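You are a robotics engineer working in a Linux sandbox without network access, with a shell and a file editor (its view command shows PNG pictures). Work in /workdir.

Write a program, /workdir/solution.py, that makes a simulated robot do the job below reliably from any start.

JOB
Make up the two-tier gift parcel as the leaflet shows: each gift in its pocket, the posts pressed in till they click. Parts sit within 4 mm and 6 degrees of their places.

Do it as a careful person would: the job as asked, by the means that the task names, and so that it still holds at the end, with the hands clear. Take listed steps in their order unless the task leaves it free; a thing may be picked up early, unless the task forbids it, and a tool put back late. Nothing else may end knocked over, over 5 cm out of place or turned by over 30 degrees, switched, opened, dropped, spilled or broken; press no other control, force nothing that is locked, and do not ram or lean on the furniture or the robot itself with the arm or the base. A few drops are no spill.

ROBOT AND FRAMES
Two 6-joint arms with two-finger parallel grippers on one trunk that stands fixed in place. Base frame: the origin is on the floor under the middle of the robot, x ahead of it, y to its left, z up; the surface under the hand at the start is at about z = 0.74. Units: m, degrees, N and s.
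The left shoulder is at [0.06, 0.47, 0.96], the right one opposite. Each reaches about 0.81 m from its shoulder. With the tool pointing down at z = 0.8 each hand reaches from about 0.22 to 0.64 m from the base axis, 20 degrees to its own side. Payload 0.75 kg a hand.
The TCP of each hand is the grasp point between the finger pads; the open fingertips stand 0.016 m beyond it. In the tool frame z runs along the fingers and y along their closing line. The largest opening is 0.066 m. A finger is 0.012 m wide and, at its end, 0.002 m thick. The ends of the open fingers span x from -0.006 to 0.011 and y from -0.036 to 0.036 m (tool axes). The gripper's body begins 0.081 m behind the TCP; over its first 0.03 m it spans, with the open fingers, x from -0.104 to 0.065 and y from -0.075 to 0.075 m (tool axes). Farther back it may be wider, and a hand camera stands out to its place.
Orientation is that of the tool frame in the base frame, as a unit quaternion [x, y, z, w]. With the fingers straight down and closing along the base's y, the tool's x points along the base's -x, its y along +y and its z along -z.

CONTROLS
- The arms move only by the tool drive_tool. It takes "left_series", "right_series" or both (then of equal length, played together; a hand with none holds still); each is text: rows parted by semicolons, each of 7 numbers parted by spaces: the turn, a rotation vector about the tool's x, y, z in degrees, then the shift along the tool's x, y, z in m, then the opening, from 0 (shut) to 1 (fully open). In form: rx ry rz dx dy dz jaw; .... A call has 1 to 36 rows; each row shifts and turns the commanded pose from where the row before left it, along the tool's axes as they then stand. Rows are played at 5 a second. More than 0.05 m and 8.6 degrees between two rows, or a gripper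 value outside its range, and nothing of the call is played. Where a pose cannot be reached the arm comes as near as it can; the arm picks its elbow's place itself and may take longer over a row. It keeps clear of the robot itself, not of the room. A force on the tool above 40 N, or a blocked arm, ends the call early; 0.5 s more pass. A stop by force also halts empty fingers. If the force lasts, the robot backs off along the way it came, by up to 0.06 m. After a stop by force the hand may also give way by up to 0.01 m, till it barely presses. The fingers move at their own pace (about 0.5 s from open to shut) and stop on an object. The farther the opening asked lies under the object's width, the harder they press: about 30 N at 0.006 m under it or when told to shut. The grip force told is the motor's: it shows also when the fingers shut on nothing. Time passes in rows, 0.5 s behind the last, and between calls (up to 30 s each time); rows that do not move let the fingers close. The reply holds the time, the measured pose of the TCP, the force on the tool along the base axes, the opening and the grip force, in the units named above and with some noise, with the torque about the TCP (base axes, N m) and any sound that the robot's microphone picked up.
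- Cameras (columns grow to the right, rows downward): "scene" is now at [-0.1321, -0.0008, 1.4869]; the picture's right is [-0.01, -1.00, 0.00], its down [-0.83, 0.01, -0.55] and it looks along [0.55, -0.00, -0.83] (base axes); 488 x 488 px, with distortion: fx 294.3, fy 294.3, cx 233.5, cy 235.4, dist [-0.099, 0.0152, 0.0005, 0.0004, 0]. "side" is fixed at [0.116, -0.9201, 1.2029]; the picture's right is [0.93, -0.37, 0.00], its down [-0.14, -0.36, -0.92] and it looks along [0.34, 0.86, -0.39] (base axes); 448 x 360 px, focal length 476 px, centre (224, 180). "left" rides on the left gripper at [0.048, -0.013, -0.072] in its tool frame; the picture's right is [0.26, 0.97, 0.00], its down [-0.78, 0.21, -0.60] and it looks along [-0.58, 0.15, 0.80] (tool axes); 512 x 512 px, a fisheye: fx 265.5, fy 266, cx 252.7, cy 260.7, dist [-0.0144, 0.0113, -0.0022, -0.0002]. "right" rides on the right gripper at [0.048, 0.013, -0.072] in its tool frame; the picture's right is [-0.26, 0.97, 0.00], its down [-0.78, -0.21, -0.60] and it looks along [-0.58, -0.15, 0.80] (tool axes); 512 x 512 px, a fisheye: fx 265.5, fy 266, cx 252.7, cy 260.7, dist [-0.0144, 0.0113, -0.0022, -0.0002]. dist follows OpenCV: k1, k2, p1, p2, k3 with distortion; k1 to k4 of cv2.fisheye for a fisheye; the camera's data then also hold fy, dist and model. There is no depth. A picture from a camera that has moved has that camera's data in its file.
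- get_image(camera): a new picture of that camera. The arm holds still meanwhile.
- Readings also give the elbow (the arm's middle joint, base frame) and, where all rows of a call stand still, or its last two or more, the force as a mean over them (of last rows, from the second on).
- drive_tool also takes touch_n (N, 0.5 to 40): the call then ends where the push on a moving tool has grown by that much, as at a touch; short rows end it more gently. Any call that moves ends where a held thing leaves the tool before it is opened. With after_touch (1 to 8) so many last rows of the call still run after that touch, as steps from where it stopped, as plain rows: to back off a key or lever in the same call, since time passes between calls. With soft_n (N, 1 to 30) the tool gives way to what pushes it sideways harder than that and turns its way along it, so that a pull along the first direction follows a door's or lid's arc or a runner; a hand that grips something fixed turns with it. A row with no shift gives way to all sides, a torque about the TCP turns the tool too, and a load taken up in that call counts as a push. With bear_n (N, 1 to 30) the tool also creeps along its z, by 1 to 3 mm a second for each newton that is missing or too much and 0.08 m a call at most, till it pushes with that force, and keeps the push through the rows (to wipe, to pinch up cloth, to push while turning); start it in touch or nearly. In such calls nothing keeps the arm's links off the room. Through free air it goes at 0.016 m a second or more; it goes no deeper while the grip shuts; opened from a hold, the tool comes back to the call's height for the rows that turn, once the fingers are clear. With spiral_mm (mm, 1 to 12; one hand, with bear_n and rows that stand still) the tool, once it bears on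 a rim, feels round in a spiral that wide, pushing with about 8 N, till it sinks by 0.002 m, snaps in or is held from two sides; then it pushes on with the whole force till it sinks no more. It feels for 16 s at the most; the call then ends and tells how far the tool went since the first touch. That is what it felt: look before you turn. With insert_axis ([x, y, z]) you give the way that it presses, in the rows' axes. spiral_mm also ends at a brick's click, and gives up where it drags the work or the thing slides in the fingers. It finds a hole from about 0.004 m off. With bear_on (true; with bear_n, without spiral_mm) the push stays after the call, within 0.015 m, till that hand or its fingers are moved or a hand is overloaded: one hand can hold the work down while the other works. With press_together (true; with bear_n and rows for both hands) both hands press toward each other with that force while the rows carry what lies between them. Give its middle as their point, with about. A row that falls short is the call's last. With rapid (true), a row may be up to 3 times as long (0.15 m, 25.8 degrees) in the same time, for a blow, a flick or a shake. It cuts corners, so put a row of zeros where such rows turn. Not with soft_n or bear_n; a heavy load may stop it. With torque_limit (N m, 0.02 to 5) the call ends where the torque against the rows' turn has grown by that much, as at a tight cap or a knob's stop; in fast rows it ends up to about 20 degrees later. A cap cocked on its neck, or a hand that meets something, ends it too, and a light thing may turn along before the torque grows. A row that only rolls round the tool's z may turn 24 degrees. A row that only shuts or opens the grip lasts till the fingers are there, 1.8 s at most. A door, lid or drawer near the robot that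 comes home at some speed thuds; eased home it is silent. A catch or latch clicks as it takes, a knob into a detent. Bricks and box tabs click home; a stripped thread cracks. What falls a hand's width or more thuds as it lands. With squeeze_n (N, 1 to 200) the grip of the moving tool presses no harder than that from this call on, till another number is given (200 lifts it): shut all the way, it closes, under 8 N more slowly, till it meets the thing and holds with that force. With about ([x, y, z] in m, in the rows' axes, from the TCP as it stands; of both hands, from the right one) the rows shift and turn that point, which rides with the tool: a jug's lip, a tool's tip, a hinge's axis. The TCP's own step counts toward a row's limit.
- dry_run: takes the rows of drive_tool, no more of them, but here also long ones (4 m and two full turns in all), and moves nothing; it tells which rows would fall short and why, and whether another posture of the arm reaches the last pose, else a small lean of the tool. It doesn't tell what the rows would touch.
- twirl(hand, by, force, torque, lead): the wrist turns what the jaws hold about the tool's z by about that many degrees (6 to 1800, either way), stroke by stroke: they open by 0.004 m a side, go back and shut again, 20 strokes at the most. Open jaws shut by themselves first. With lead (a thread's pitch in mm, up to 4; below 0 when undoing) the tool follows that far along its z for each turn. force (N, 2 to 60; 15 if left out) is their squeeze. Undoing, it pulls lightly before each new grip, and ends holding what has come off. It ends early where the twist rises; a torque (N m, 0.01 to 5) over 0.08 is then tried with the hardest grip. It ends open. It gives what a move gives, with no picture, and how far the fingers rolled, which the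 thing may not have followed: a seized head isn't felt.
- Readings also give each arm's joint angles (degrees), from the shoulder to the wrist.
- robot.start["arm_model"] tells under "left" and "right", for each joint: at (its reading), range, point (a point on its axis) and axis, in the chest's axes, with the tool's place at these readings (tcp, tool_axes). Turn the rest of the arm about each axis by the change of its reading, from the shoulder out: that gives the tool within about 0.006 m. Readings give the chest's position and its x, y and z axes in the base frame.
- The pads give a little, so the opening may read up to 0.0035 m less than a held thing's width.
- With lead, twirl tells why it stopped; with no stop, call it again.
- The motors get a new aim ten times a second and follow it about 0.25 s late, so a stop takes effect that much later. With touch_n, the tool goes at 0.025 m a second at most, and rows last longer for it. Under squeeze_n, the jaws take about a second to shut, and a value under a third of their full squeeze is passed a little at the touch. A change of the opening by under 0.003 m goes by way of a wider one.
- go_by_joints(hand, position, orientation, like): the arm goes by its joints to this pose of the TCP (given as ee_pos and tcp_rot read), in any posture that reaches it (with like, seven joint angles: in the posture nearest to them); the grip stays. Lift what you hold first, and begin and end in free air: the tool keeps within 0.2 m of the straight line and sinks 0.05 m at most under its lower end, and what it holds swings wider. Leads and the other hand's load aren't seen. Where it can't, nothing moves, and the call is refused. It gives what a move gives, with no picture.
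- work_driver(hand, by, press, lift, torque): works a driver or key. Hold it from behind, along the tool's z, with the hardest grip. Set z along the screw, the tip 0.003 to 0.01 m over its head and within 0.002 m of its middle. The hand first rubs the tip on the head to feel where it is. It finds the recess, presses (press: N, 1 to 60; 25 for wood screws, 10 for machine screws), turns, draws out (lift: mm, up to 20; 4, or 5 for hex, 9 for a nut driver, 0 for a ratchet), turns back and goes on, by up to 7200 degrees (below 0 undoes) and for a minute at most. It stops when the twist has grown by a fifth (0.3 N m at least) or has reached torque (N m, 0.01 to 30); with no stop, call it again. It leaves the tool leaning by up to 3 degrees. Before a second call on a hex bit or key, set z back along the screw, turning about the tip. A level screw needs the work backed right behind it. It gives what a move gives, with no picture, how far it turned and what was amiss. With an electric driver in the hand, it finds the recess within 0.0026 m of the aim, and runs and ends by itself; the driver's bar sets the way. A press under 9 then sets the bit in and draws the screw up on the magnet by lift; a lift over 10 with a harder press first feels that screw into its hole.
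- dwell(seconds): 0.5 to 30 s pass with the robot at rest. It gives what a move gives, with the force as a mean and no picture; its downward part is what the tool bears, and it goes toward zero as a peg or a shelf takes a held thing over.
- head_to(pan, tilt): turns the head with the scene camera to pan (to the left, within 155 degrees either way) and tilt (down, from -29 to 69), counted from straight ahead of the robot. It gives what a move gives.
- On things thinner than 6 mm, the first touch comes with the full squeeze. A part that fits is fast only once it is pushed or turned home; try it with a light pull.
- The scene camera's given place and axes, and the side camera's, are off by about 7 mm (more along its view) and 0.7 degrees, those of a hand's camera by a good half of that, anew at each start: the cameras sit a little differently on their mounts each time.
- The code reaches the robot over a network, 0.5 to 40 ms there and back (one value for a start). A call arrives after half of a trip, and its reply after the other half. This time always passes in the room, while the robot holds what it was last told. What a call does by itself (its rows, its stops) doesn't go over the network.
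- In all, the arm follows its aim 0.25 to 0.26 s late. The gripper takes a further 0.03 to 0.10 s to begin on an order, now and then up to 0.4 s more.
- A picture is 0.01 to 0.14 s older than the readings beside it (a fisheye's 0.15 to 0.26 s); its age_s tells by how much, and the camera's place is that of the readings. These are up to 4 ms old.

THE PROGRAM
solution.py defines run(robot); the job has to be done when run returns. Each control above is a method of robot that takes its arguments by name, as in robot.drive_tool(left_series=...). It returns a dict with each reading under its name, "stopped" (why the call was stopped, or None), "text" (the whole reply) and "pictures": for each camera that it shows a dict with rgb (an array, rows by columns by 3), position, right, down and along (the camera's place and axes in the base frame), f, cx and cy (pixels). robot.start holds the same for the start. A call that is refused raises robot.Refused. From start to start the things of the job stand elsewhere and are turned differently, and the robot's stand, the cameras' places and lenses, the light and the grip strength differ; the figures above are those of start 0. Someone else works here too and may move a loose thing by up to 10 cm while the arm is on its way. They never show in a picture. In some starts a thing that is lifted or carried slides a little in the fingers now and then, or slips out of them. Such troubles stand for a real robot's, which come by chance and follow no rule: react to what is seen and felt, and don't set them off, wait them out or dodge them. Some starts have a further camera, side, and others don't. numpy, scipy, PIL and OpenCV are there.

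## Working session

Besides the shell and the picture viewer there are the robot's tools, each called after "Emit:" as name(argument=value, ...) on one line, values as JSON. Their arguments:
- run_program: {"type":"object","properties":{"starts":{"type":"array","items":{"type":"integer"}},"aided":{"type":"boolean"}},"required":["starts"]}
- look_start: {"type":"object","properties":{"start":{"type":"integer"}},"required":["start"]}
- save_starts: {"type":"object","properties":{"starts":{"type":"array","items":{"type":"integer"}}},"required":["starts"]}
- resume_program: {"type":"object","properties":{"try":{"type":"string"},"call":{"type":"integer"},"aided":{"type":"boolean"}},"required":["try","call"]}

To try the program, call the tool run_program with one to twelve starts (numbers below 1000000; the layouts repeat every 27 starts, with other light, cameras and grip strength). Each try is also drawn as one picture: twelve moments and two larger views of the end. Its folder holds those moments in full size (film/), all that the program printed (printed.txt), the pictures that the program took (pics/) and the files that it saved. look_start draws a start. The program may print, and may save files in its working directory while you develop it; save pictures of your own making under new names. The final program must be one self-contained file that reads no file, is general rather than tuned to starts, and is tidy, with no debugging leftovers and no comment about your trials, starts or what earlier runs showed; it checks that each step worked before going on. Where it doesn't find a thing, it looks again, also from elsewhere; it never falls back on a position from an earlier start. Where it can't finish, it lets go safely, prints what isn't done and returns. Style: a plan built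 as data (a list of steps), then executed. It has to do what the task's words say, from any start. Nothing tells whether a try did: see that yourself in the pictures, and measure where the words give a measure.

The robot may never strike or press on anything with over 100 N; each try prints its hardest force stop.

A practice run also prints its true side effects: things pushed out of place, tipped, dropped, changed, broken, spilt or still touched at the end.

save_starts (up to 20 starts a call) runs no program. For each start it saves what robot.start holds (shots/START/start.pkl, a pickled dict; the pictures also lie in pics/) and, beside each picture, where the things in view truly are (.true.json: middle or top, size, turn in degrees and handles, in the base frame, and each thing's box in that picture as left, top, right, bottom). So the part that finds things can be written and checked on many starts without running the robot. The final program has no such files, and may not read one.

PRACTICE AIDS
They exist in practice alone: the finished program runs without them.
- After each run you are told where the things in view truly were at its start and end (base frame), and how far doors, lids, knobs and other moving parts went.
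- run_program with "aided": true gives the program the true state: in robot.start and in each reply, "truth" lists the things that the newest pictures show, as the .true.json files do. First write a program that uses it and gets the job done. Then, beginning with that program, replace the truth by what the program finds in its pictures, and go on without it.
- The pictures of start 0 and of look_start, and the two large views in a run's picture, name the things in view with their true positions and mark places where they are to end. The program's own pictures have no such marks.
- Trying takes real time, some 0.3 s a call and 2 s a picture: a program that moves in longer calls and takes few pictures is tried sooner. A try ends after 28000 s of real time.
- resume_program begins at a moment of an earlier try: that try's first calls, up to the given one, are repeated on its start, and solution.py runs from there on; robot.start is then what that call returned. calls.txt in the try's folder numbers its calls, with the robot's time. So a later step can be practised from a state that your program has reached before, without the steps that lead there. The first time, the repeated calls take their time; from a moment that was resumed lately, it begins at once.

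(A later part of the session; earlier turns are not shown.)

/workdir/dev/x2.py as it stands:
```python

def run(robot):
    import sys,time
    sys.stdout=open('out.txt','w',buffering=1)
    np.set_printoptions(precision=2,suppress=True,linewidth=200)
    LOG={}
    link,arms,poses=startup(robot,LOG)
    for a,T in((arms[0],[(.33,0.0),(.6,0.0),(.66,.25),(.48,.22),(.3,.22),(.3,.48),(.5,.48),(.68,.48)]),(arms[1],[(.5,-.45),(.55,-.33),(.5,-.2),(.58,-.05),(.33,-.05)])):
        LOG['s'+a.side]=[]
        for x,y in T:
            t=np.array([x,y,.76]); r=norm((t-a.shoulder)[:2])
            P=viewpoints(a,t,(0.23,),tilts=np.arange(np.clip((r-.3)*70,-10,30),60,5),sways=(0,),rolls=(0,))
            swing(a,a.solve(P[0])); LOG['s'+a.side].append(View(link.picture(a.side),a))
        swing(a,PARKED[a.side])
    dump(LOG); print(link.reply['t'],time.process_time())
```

View /workdir/tmp/m.png

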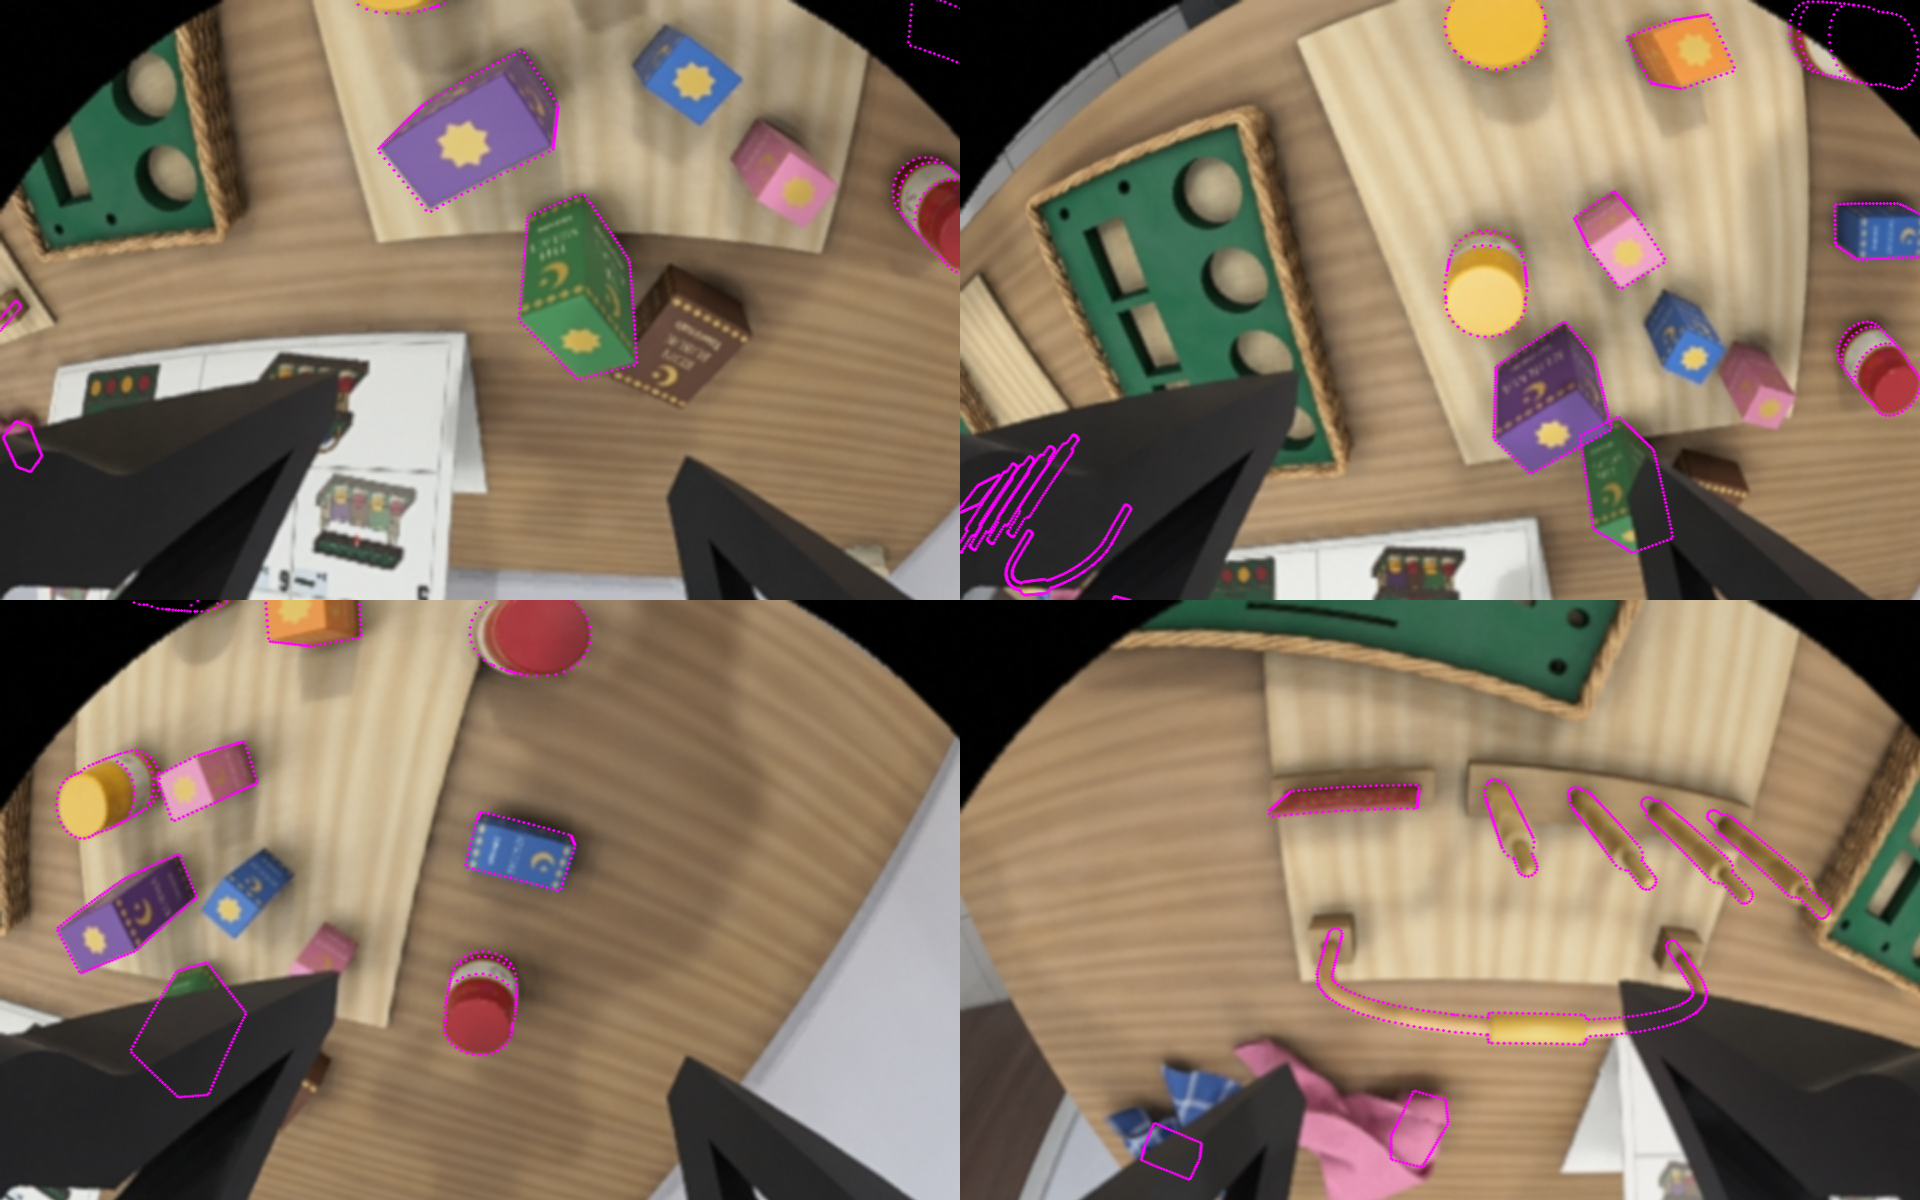

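```bash
cd /workdir; ls; ls dev dev/src; wc -l dev/src/*.py dev/calib.py dev/x1.py dev/x2.py; cat dev/src/a_head.py dev/src/b_geometry.py dev/src/c_arm.py
```

```text
dev
pics
runs
shots
solution.py
start0
tmp
dev:
calib.py
e1.py
e2.py
e3.py
e4.py
e5.py
e6.py
fits.pkl
fits2.pkl
mont.py
off.py
plot.py
src
t1.py
t10.py
t2.py
t3.py
t4.py
t5.py
t6.py
t7.py
t8.py
t9.py
tfit.py
u1.py
u10.py
u11.py
u2.py
u3.py
u4.py
u5.py
u6.py
u7.py
u8.py
u9.py
vlib.py
x1.py
x2.py
xlib.py

dev/src:
a_head.py
b_geometry.py
c_arm.py
d_shapes.py
e_vision.py
f_kinds.py
   25 dev/src/a_head.py
   77 dev/src/b_geometry.py
  180 dev/src/c_arm.py
  188 dev/src/d_shapes.py
  144 dev/src/e_vision.py
  194 dev/src/f_kinds.py
  104 dev/calib.py
   41 dev/x1.py
   15 dev/x2.py
  968 total
"""Makes up the two-tier gift parcel of the leaflet.

Lengths are in metres and angles in degrees; a pose is a 4 x 4 matrix in the base frame.
"""
import copy
import functools
import itertools
from dataclasses import dataclass, field

import cv2
import numpy as np
from scipy.optimize import least_squares
from scipy.spatial import ConvexHull
from scipy.spatial.transform import Rotation

cv2.setNumThreads(1)

MM = 0.001
TABLE = 0.74


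class Trouble(Exception):
    """A step did not work."""


# ---------------------------------------------------------------- geometry

def turn(axis, degrees):
    """Poses turned about axis 'x', 'y' or 'z'."""
    angle = np.radians(degrees)
    i, j = {"x": (1, 2), "y": (2, 0), "z": (0, 1)}[axis]
    pose = np.tile(np.eye(4), np.shape(angle) + (1, 1))
    pose[..., i, i] = pose[..., j, j] = np.cos(angle)
    pose[..., j, i] = np.sin(angle)
    pose[..., i, j] = -np.sin(angle)
    return pose


def shift(x=0.0, y=0.0, z=0.0):
    place = np.stack(np.broadcast_arrays(x, y, z), axis=-1)
    pose = np.tile(np.eye(4), place.shape[:-1] + (1, 1))
    pose[..., :3, 3] = place
    return pose


def inverse(pose):
    return np.linalg.inv(pose)


def carry(pose, points):
    """Points of a body in the outer frame, for one pose or for each of several."""
    moved = np.asarray(points) @ np.swapaxes(pose[..., :3, :3], -1, -2)
    return moved + (pose[..., None, :3, 3] if np.ndim(points) > 1 else pose[..., :3, 3])


def twist(vector):
    """The pose given by a shift and a rotation vector in radians."""
    pose = np.eye(4)
    pose[:3, :3] = cv2.Rodrigues(np.array(vector[3:], float))[0]
    pose[:3, 3] = vector[:3]
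    return pose


def untwist(pose):
    return np.concatenate([pose[..., :3, 3], Rotation.from_matrix(pose[..., :3, :3]).as_rotvec()], axis=-1)


def norm(vectors):
    return np.linalg.norm(vectors, axis=-1)


def unit(vectors):
    return vectors / np.maximum(norm(vectors), 1e-12)[..., None]


def angle_between(a, b):
    cosine = ((a[..., :3, :3] * b[..., :3, :3]).sum((-1, -2)) - 1) / 2
    return np.degrees(np.arccos(np.clip(cosine, -1, 1)))


def lean(pose):
    """The angle between a pose's z axis and the vertical."""
    return np.degrees(np.arccos(np.clip(pose[..., 2, 2], -1, 1)))


def heading(vector):
    return np.degrees(np.arctan2(vector[..., 1], vector[..., 0]))


def level(pose):
    return shift(*pose[:3, 3]) @ turn("z", heading(pose[:3, 0]))


def grid(*axes):
    return np.stack(np.meshgrid(*axes, indexing="ij"), axis=-1).reshape(-1, len(axes))


def spread(x, y, z, rx, ry, rz):
    """How far a pose may be off, from millimetres and degrees."""
    return np.r_[np.array([x, y, z]) * MM, np.radians([rx, ry, rz])]



# ---------------------------------------------------------------- arms

UPPER_ARM = np.array([0.06, 0.0, 0.3])
FOREARM = 0.3
HAND = 0.2
FULL_REACH = 0.598
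OPENING = 0.066
SHOULDERS = {"left": np.array([0.06, 0.47, 0.96]), "right": np.array([0.06, -0.47, 0.96])}


def chain(joints):
    """The tool's pose as seen from the shoulder."""
    q = np.moveaxis(joints, -1, 0)
    return (turn("z", q[0]) @ turn("y", q[1]) @ shift(*UPPER_ARM) @ turn("y", q[2]) @ shift(z=FOREARM)
            @ turn("z", q[3]) @ turn("y", q[4]) @ turn("z", q[5]) @ shift(z=HAND))


def unchain(pose):
    wrist, upper = pose[..., :3, 3] - HAND * pose[..., :3, 2], norm(UPPER_ARM)
    crook = np.arctan2(UPPER_ARM[0], UPPER_ARM[2])
    bend = np.arccos(np.clip((norm(wrist) ** 2 - upper ** 2 - FOREARM ** 2) / (2 * upper * FOREARM), -1, 1))
    rise = np.arctan2(norm(wrist[..., :2]), wrist[..., 2])
    rise = rise - np.arctan2(FOREARM * np.sin(bend), upper + FOREARM * np.cos(bend))
    q1, q2, q3 = heading(wrist), np.degrees(rise - crook), np.degrees(bend + crook)
    hand = turn("y", -q2 - q3) @ turn("z", -q1) @ pose
    roll = np.degrees(np.arctan2(hand[..., 2, 1], -hand[..., 2, 0]))
    return np.stack([q1, q2, q3, heading(hand[..., :3, 2]), lean(hand), roll], axis=-1)


def camera_pose(picture):
    pose = shift(*picture["position"])
    pose[:3, :3] = Rotation.from_matrix(np.c_[picture["right"], picture["down"], picture["along"]]).as_matrix()
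    return pose


class Link:
    """The robot, with its newest readings."""

    def __init__(self, robot):
        self.robot, self.reply = robot, robot.start

    def call(self, control, **arguments):
        self.reply = getattr(self.robot, control)(**arguments)

    def picture(self, camera):
        return self.robot.get_image(camera=camera)["pictures"][camera]


class Arm:
    """One arm: its calibration, and motion that allows for joint friction.

    Joint angles are those that the motors read; poses are true ones unless called told or aim.
    """

    def __init__(self, link, side):
        self.link, self.side, self.shoulder = link, side, SHOULDERS[side]
        self.base = self.told_base = shift(*self.shoulder)
        self.mount = self.told_mount = inverse(self.told_pose) @ camera_pose(self.reply["pictures"][side])
        self.flange = np.eye(4)
        self.offsets = np.zeros(6)      # true joint angles less the read ones
        self.aim = self.told_pose       # the commanded pose
        self.aim_known = False
        self.jaw = 1.0
        self.load = None                # the part in the hand
        self.grasp = None               # its pose in the tool frame
        # By how much the command must lead each joint to keep it moving up, or down.
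        self.lead_up = np.array([0.1, -0.15, 0.06, 0.1, 0.4, 0.3])
        self.lead_down = np.array([-0.1, -2.5, -1.0, -0.2, -0.35, -0.3])

    def forward(self, joints):
        return self.base @ chain(joints + self.offsets) @ self.flange

    def solve(self, pose):
        return unchain(inverse(self.base) @ pose @ inverse(self.flange)) - self.offsets

    def told_joints(self, pose):
        return unchain(inverse(self.told_base) @ pose)

    def wrist(self, pose):
        """From the shoulder to the wrist."""
        return pose[..., :3, 3] - HAND * pose[..., :3, 2] - self.base[:3, 3]

    def reaches(self, pose):
        """Whether the pose lies within reach and well away from joint ends and a straight wrist."""
        q = self.solve(pose)
        wrist = self.wrist(pose)
        return ((norm(wrist) < FULL_REACH) & (norm(wrist[..., :2]) > 0.17) & (abs(q[..., 0]) < 95)
                & (q[..., 1] < 67.5) & (abs(q[..., 3]) < 130) & (q[..., 4] > 14) & (q[..., 4] < 118)
                & (abs(q[..., 5]) < 163))

    @property
    def reply(self):
        return self.link.reply

    @property
    def told_pose(self):
        pose = shift(*self.reply[self.side + "_ee_pos"])
        pose[:3, :3] = Rotation.from_quat(self.reply[self.side + "_tcp_rot"]).as_matrix()
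        return pose

    @property
    def joints(self):
        return self.told_joints(self.told_pose)

    @property
    def pose(self):
        return self.forward(self.joints)

    @property
    def lead(self):
        return self.told_joints(self.aim) - self.joints

    @property
    def width(self):
        return self.reply[self.side + "_grip_width"]

    @property
    def force(self):
        return np.array(self.reply[self.side + "_force"])

    def play(self, commands, rests=0, **options):
        """Plays commanded joint angles as rows; tells whether all of them were played."""
        rows, poses, aim = [], [], self.aim
        for goal in self.told_base @ chain(np.reshape(commands, (-1, 6))):
            step = untwist(inverse(aim) @ goal)
            count = int(max(norm(step[:3]) / 0.048, np.degrees(norm(step[3:])) / 8.3)) + 1
            for left in range(count, 0, -1):
                step = untwist(inverse(aim) @ goal) / left
                row = np.r_[np.degrees(step[3:]).round(1), step[:3].round(4)]
                aim = aim @ twist(np.r_[row[3:], np.radians(row[:3])])
                rows.append(row)
                poses.append(aim)
        rows += [np.zeros(6)] * rests
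        poses += [aim] * rests
        for first in range(0, len(rows), 36):
            series = ";".join(" ".join(f"{value:.4f}" for value in (*row, self.jaw)) for row in rows[first:first + 36])
            self.link.call("drive_tool", **{self.side + "_series": series}, **options)
            self.aim = poses[first:first + 36][-1]
            if self.reply["stopped"] or "out of reach" in self.reply["text"]:
                self.aim, self.aim_known = self.told_pose, False
                return False
        return True

    def follow(self, path, rests=0, learn=False):
        """Moves through joint angles, the command leading each joint by its friction."""
        lead, last, way, commands = np.clip(self.lead, self.lead_down, self.lead_up), self.joints, np.zeros(6), []
        for joints in path:
            moves = abs(joints - last) > 0.04
            way = np.where(moves, np.sign(joints - last), way)
            last = np.where(moves, joints, last)
            lead = np.where(way > 0, self.lead_up, np.where(way < 0, self.lead_down, lead))
            commands.append(joints + lead)
        run = (path[-1] - path[len(path) // 2]) * way
        done = self.play(commands, rests)
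        if done and learn:
            change = 0.25 * np.clip(self.lead - lead, -0.6, 0.6) * (run > 0.4)
            self.lead_up += change * (way > 0)
            self.lead_down += change * (way < 0)
        return done

    def slide(self, goal, step=8 * MM, rests=0, learn=False):
        """Moves the tool along a straight line."""
        start = self.pose
        change = untwist(inverse(start) @ goal)
        count = int(max(norm(change[:3]) / step, np.degrees(norm(change[3:])) / 4)) + 1
        poses = np.array([start @ twist(change * part) for part in np.arange(1, count + 1) / count])
        return self.follow(self.solve(poses), rests, learn)

    def anchor(self):
        """Gives the arm an absolute command, so that its aim is known exactly. Needs free air."""
        aim = self.told_pose
        self.link.call("go_by_joints", hand=self.side, position=self.reply[self.side + "_ee_pos"],
                       orientation=self.reply[self.side + "_tcp_rot"])
        self.aim, self.aim_known = aim, True

    def set_jaw(self, width, rests=2):
        self.jaw = float(np.clip(width / OPENING, 0, 1))
        return self.play([], rests)
```

```bash
cd /workdir; cat dev/src/d_shapes.py dev/src/e_vision.py
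```

```text
# ---------------------------------------------------------------- shapes, given in millimetres

def block(xs, ys, zs):
    return grid(xs, ys, zs) * MM


def ring(radius, count):
    angles = (np.arange(count) + 0.5) * 2 * np.pi / count
    return radius * np.c_[np.cos(angles), np.sin(angles), np.zeros(count)]


def drum(radius, low, high, sides=16):
    return np.vstack([ring(radius, sides) + [0, 0, z] for z in (low, high)]) * MM


def pierces(planes, eye, points, margin=0.0, beyond=1.0):
    """Whether the sight lines to the points pass through a convex piece."""
    start = planes[:, :3] @ eye + planes[:, 3] - margin
    slope = (points - eye) @ planes[:, :3].T
    crossing = -start / np.where(abs(slope) < 1e-12, 1e-12, slope)
    enter = np.where(slope < 0, crossing, 0).max(-1)
    leave = np.where(slope < 0, beyond, crossing).min(-1)
    return np.maximum(enter, 0) < np.minimum(leave, beyond)


class Solid:
    """A body made of convex pieces, each given by its corners."""

    def __init__(self, *pieces, pitch=3 * MM):
        self.pieces, self.corners, self.planes, samples = pieces, np.vstack(pieces), [], []
        for index, corners in enumerate(pieces):
            hull = ConvexHull(corners)
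            self.planes.append(np.unique(hull.equations.round(7), axis=0))
            for face, neighbours in enumerate(hull.neighbors):
                for other in neighbours[neighbours > face]:
                    normals = hull.equations[[face, other], :3]
                    if normals[0] @ normals[1] < 0.9999:
                        a, b = corners[np.intersect1d(hull.simplices[face], hull.simplices[other])]
                        count = max(1, round(norm(b - a) / pitch))
                        samples += [np.r_[a + (b - a) * (k + 0.5) / count, unit(b - a), normals.ravel(), index]
                                    for k in range(count)]
        self.points, self.tangents, self.one_side, self.other_side, piece = np.split(np.array(samples), [3, 6, 9, 12], 1)
        self.piece = piece[:, 0].astype(int)

    def hides(self, eye, points, margin):
        return np.any([pierces(planes, eye, points, margin) for planes in self.planes], axis=0)

    def outline(self, eye):
        """Points on the silhouette, with tangents, outward directions and the piece of each."""
        sight = eye - self.points
        rim = np.flatnonzero((sight * self.one_side).sum(1) * (sight * self.other_side).sum(1) < 0)
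        for index, planes in enumerate(self.planes):
            rim = rim[(self.piece[rim] == index) | ~pierces(planes, eye, self.points[rim], -0.1 * MM, beyond=9.0)]
        return self.points[rim], self.tangents[rim], (self.one_side + self.other_side)[rim], self.piece[rim]


def finger(side):
    """The tip and the root of a finger of the shut hand."""
    sections = [block(xs, side * np.array(ys), [z]) for xs, ys, z in (
        ((-1.5, 8), (0, 3.1), 15.6), ((-16, 16), (0, 19), -20), ((-30, 30), (0, 29), -47), ((-24, 24), (0, 29), -70))]
    return Solid(np.vstack(sections[:2]), np.vstack(sections[1:]))


FINGERS = {side: finger(side) for side in (-1, 1)}
RAIL = Solid(block((-38, 25), (-78, 78), (-100, -68)), pitch=6 * MM)


class FingerTips:
    """The edges of the open fingertips as the hand's own camera sees them."""

    EDGES = (((8.0, 3.1, 15.6), (15.1, 18.9, -20), (0, 1, 0.5), 14),
             ((8.0, 0, 15.6), (-1.5, 0, 15.6), (0, 0, 1), 6),
             ((-1.5, 0, 15.6), (-14.7, 3.7, -20), (-1, -1, 0), 14))

    def __init__(self, width):
        self.width = width

    def outline(self, eye):
        rows = [np.array([(point + [0, self.width / 2 / MM, 0]) * MM, unit(np.subtract(b, a)), out]) * [1, side, 1]
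                for side in (-1, 1) for a, b, out, count in self.EDGES
                for point in np.linspace(a, b, count + 4)[2:-2]]
        return *np.swapaxes(rows, 0, 1), np.zeros(len(rows), int)

    def contrast(self, view, profiles, kinds):
        finger_level = np.percentile(view.rgb[300:400, 60:450].mean(-1), 25)
        return across(profiles).mean(-1), np.clip(profiles[:, 4:].mean(-1) / finger_level - 1.3, 0, 1)


@dataclass(frozen=True)
class Hollow:
    """A pocket or a hole in a tray; it is round unless it has a second half width."""
    x: float
    y: float
    half_x: float
    half_y: float = 0.0

    @property
    def shows_floor(self):
        return (self.half_y or self.half_x) > 10

    def holds(self, points, margin=0.0):
        away = abs(points[:, :2] / MM - [self.x, self.y])
        if self.half_y:
            return (away < np.add([self.half_x, self.half_y], margin)).all(1)
        return norm(away) < self.half_x + margin

    def rim(self):
        """Points on the rim, and the directions into the hollow."""
        if self.half_y:
            halves, points, inward = np.array([self.half_x, self.half_y, 0]), [], []
            for axis, side in itertools.product((0, 1), (-1, 1)):
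                count = int(min(halves[1 - axis] / 2.5, 20))
                for along in np.linspace(-0.85, 0.85, count) if count > 1 else [0]:
                    points.append(halves * (side * np.eye(3)[axis] + along * np.eye(3)[1 - axis]))
                    inward.append(-side * np.eye(3)[axis])
        else:
            points = ring(self.half_x, 32 if self.shows_floor else 12)
            inward = -unit(points)
        return (np.array(points) + [self.x, self.y, 0]) * MM, np.array(inward)


class TrayShape:
    """A rattan tray with a green insert; the origin is the middle of the insert's top."""

    TO_FLOOR, TO_SHADE, TO_RATTAN = range(3)

    def __init__(self, half_x, half_y, foot, depth, hollows):
        self.insert, self.hollows = Hollow(0, 0, half_x, half_y), hollows
        self.foot, self.depth = foot * MM, depth * MM
        xs, ys, zs = np.array([half_x, half_x + 7]), np.array([half_y, half_y + 7]), (-foot, 32 - foot)
        self.solid = Solid(block((-half_x, half_x), (-half_y, half_y), (-foot, 0)),
                           *(block(side * xs, (-ys[1], ys[1]), zs) for side in (-1, 1)),
                           *(block((-xs[1], xs[1]), side * ys, zs) for side in (-1, 1)), pitch=12 * MM)
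        self.rims = {hollow: hollow.rim() for hollow in (self.insert, *hollows)}

    def outline(self, eye):
        def at_height(points, z):
            return points + (eye - points) * ((z - points[:, 2]) / (eye[2] - points[:, 2]))[:, None]

        points, inward = self.rims[self.insert]
        edges = [(points, -inward, self.TO_RATTAN)]
        for hollow in self.hollows:
            points, inward = self.rims[hollow]
            if hollow.shows_floor:
                floor = points - [0, 0, self.depth]
                over_floor = hollow.holds(at_height(points, -self.depth), -1.5)
                over_wall = ((eye - points) * inward).sum(1) > 0.2 * eye[2]
                in_sight = hollow.holds(at_height(floor, 0), -3)
                edges += [(points[over_floor], inward[over_floor], self.TO_FLOOR),
                          (points[over_wall], inward[over_wall], self.TO_SHADE),
                          (floor[in_sight], inward[in_sight], self.TO_FLOOR)]
            else:
                edges.append((points, inward, self.TO_SHADE))
        points, outward = np.vstack([edge[0] for edge in edges]), np.vstack([edge[1] for edge in edges])
        kinds = np.concatenate([np.full(len(edge[0]), edge[2]) for edge in edges])
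        seen = self.insert.holds(at_height(points, 8 * MM), -2.5)
        return points[seen], np.cross(outward[seen], [0, 0, 1]), outward[seen], kinds[seen]

    def contrast(self, view, profiles, kinds):
        change, to_shade = across(profiles), (kinds == self.TO_SHADE)[:, None]
        return (np.where(to_shade, -change[..., 1], change[..., 0]),
                np.where(to_shade, greenness(profiles[:, :-4]), 1.0))

    def pattern(self, eye, pitch):
        """Points in the plane of the insert, with 1 where green is seen and -1 where it is not."""
        xs, ys = (np.arange(-n, n + 1) * pitch for n in (int((self.insert.half_x + 15) * MM / pitch),
                                                         int((self.insert.half_y + 15) * MM / pitch)))
        points = grid(xs, ys, [0.0])
        below = points + (points - eye) * self.depth / eye[2]
        green = self.insert.holds(points)
        for hollow in self.hollows:
            if hollow.shows_floor:
                green &= ~(hollow.holds(points) & hollow.holds(below))
        return points, np.where(green, 1.0, -1.0)


CARTON_POCKETS = [Hollow(x, 35, 29.15, 18.2) for x in (-66, 0, 66)]
JAR_POCKETS = [Hollow(x, -48, 23.15) for x in (-90, -30, 30, 90)]
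POST_HOLES = [Hollow(x, y, 5.05) for x in (-112, 112) for y in (7, 63)]
LARGE_TRAY = TrayShape(127.7, 82.9, 21, 16.6, CARTON_POCKETS + JAR_POCKETS + POST_HOLES)

SWEET_POCKETS = [Hollow(x, 12, 15.1, 15.1) for x in (-76, -38, 0, 38, 76)]
PEG_HOLES = [Hollow(x, y, 4.55) for x in (-112, 112) for y in (-28, 28)]
ARCH_HOLES = [Hollow(x, 0, 5.6) for x in (-112, 112)]
SLOT = Hollow(0, -30, 36, 2.4)
SMALL_TRAY = TrayShape(127.8, 45.7, 19, 14.6, SWEET_POCKETS + PEG_HOLES + ARCH_HOLES + [SLOT])


# ---------------------------------------------------------------- pictures

GAMMA = 2.2


def across(profiles):
    """The change of light over two pixels along profiles sampled every half pixel, in grey levels."""
    light = profiles ** GAMMA
    return (light[:, 4:] - light[:, :-4]) / (GAMMA * (profiles.mean(1, keepdims=True) + 10) ** (GAMMA - 1))


def greenness(rgb):
    red, green, blue = np.moveaxis(rgb, -1, 0)
    return np.clip(((green - red) / (green + 10) - 0.1) / 0.12, 0, 1) * (green > blue)


def sample(image, pixels):
    flat = pixels.reshape(-1, 2).astype(np.float32)
    padded = np.pad(flat, ((0, 1024 - len(flat) % 1024), (0, 0))).reshape(-1, 1024, 2)
    values = cv2.remap(image, padded, None, cv2.INTER_LINEAR).reshape(-1, *image.shape[2:])
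    return values[:len(flat)].reshape(pixels.shape[:-1] + image.shape[2:]).astype(np.float32)


class View:
    """A picture and the place of its camera."""

    def __init__(self, picture, arm=None):
        light = cv2.GaussianBlur(picture["rgb"].astype(np.float32) ** GAMMA, (0, 0), 0.6)
        self.rgb = np.round(light ** (1 / GAMMA)).astype(np.uint8)
        self.focal = np.array([picture["f"], picture.get("fy", picture["f"])])
        self.centre = np.array([picture["cx"], picture["cy"]])
        self.bend = picture.get("dist", np.zeros(4))
        self.fisheye = picture.get("model") == "fisheye"
        self.pose, self.tool = camera_pose(picture), None
        if arm:
            self.joints, self.width = arm.told_joints(self.pose @ inverse(arm.told_mount)), arm.width
            self.attach(arm)
        self.maps = {}

    def open(self):
        """1 for the pixels that show the room and not the camera's own hand."""
        mask = np.uint8(self.frames(np.dstack(np.indices(self.rgb.shape[:2])[::-1])))
        for solid, pose in self.own_hand()[1:]:
            for index in range(len(solid.pieces)):
                pixels = self.project(carry(pose, solid.points[solid.piece == index]))
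                cv2.fillConvexPoly(mask, cv2.convexHull(np.int32(pixels)), 0)
        return cv2.erode(mask, np.ones((7, 7)))

    def attach(self, arm):
        """Places the camera by the arm's calibration."""
        self.tool = arm.forward(self.joints)
        self.pose = self.tool @ arm.mount

    @property
    def eye(self):
        return self.pose[:3, 3]

    def project(self, points):
        local = (points - self.eye) @ self.pose[:3, :3]
        aside = np.hypot(local[..., 0], local[..., 1]) + 1e-12
        angle = np.arctan2(aside, local[..., 2])
        radius = np.minimum(angle, 1.6) if self.fisheye else np.tan(np.minimum(angle, 1.0))
        terms = self.bend[3::-1] if self.fisheye else self.bend[1::-1]
        radius = radius * np.polyval([*terms, 1.0], radius ** 2)
        return local[..., :2] * (radius / aside)[..., None] * self.focal + self.centre

    def frames(self, pixels):
        inside = ((pixels > 3) & (pixels < np.array(self.rgb.shape[1::-1]) - 4)).all(-1)
        return inside & (norm((pixels - self.centre) / self.focal) < 1.04) if self.fisheye else inside

    def own_hand(self):
        """The pieces of the hand that carries the camera, with their poses."""
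        if self.tool is None:
            return []
        return [(RAIL, self.tool)] + [(solid, self.tool @ shift(y=side * self.width / 2))
                                      for side, solid in FINGERS.items()]

    def sees(self, points, bodies):
        seen = self.frames(self.project(points))
        for solid, pose in bodies:
            back = inverse(pose)
            seen[seen] = ~solid.hides(carry(back, self.eye), carry(back, points[seen]), 1.2 * MM)
        return seen


@dataclass
class Fit:
    pose: np.ndarray
    information: np.ndarray     # about a twist at the pose's origin, along the axes that the fit was given
    matched: int                # edge points that lie where the pose puts them
    expected: int               # edge points in sight

    @property
    def quality(self):
        return self.matched / (self.expected + 10)


def find_edges(view, shape, pose, reach, bodies):
    """Seeks the shape's outline near where the pose puts it: model points, pixels, normals and weights."""
    points, tangents, outward, kinds = shape.outline(carry(inverse(pose), view.eye))
    seen = view.sees(carry(pose, points), bodies)
    points, tangents, outward, kinds = points[seen], tangents[seen], outward[seen], kinds[seen]
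    pixels, along, out = view.project(carry(pose, np.array([points, points + 1e-4 * tangents, points + 1e-4 * outward])))
    normals = unit((along - pixels)[:, ::-1] * [-1, 1])
    normals *= np.sign(((out - pixels) * normals).sum(1))[:, None]
    steps = np.arange(-reach - 3, reach + 3.1, 0.5)
    strength, trust = shape.contrast(view, sample(view.rgb, pixels[:, None] + normals[:, None] * steps[:, None]), kinds)
    before, middle, after, steps = strength[:, 3:-5], strength[:, 4:-4], strength[:, 5:-3], steps[6:-6]
    merit = (middle >= before) * (middle >= after) * (middle > 6) * np.sqrt(abs(middle)) * trust[:, 4:-4]
    best = np.arange(len(points)), (merit * np.exp(-0.3 * (steps / reach) ** 2)).argmax(1)
    curve = np.minimum(before[best] - 2 * middle[best] + after[best], -1e-6)
    away = steps[best[1]] + 0.25 * (before[best] - after[best]) / curve
    weights = np.clip(merit[best] / 4, 0, 1)
    return points, pixels + normals * np.where(weights > 0, away, 0)[:, None], normals, weights


def fit(shape, guess, views, doubt, reaches=(7, 4, 2, 2), bodies=(), axes=np.eye(4), hand_hides=True):
    """Fits a pose to the edges in the views. The guess is off by about `doubt` along the given axes."""
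    frame = axes.copy()
    frame[:3, 3] = guess[:3, 3]
    change, pose = np.zeros(6), guess
    for reach in reaches:
        edges = [find_edges(view, shape, pose, reach, [*bodies, *(view.own_hand() if hand_hides else ())])
                 for view in views]
        weights = np.concatenate([edge[3] for edge in edges])
        misses, slopes = [], []
        for view, (points, found, normals, _) in zip(views, edges):
            places = carry(pose, points)
            moved = (view.project(places + np.r_[np.zeros((1, 3)), frame[:3, :3].T * 1e-5][:, None]) * normals).sum(-1)
            slope = (moved[1:] - moved[0]).T / 1e-5
            slopes.append(np.c_[slope, np.cross((places - pose[:3, 3]) @ frame[:3, :3], slope)])
            misses.append((found * normals).sum(1) - moved[0])
        misses, slopes, step = np.concatenate(misses), np.vstack(slopes), np.zeros(6)
        for scale in reach / np.array([1.5, 2, 3, 4, 4, 4]):
            left = misses - slopes @ step
            weighted = slopes.T * weights / (scale ** 2 + left ** 2)
            information = weighted @ slopes
            step = np.linalg.solve(information + np.diag(doubt ** -2.0), weighted @ misses - change / doubt ** 2)
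        change = change + step
        pose = frame @ twist(change) @ inverse(frame) @ guess
    return Fit(pose, information, int((weights[abs(left) < 1.0] > 0.25).sum()), len(weights))
```

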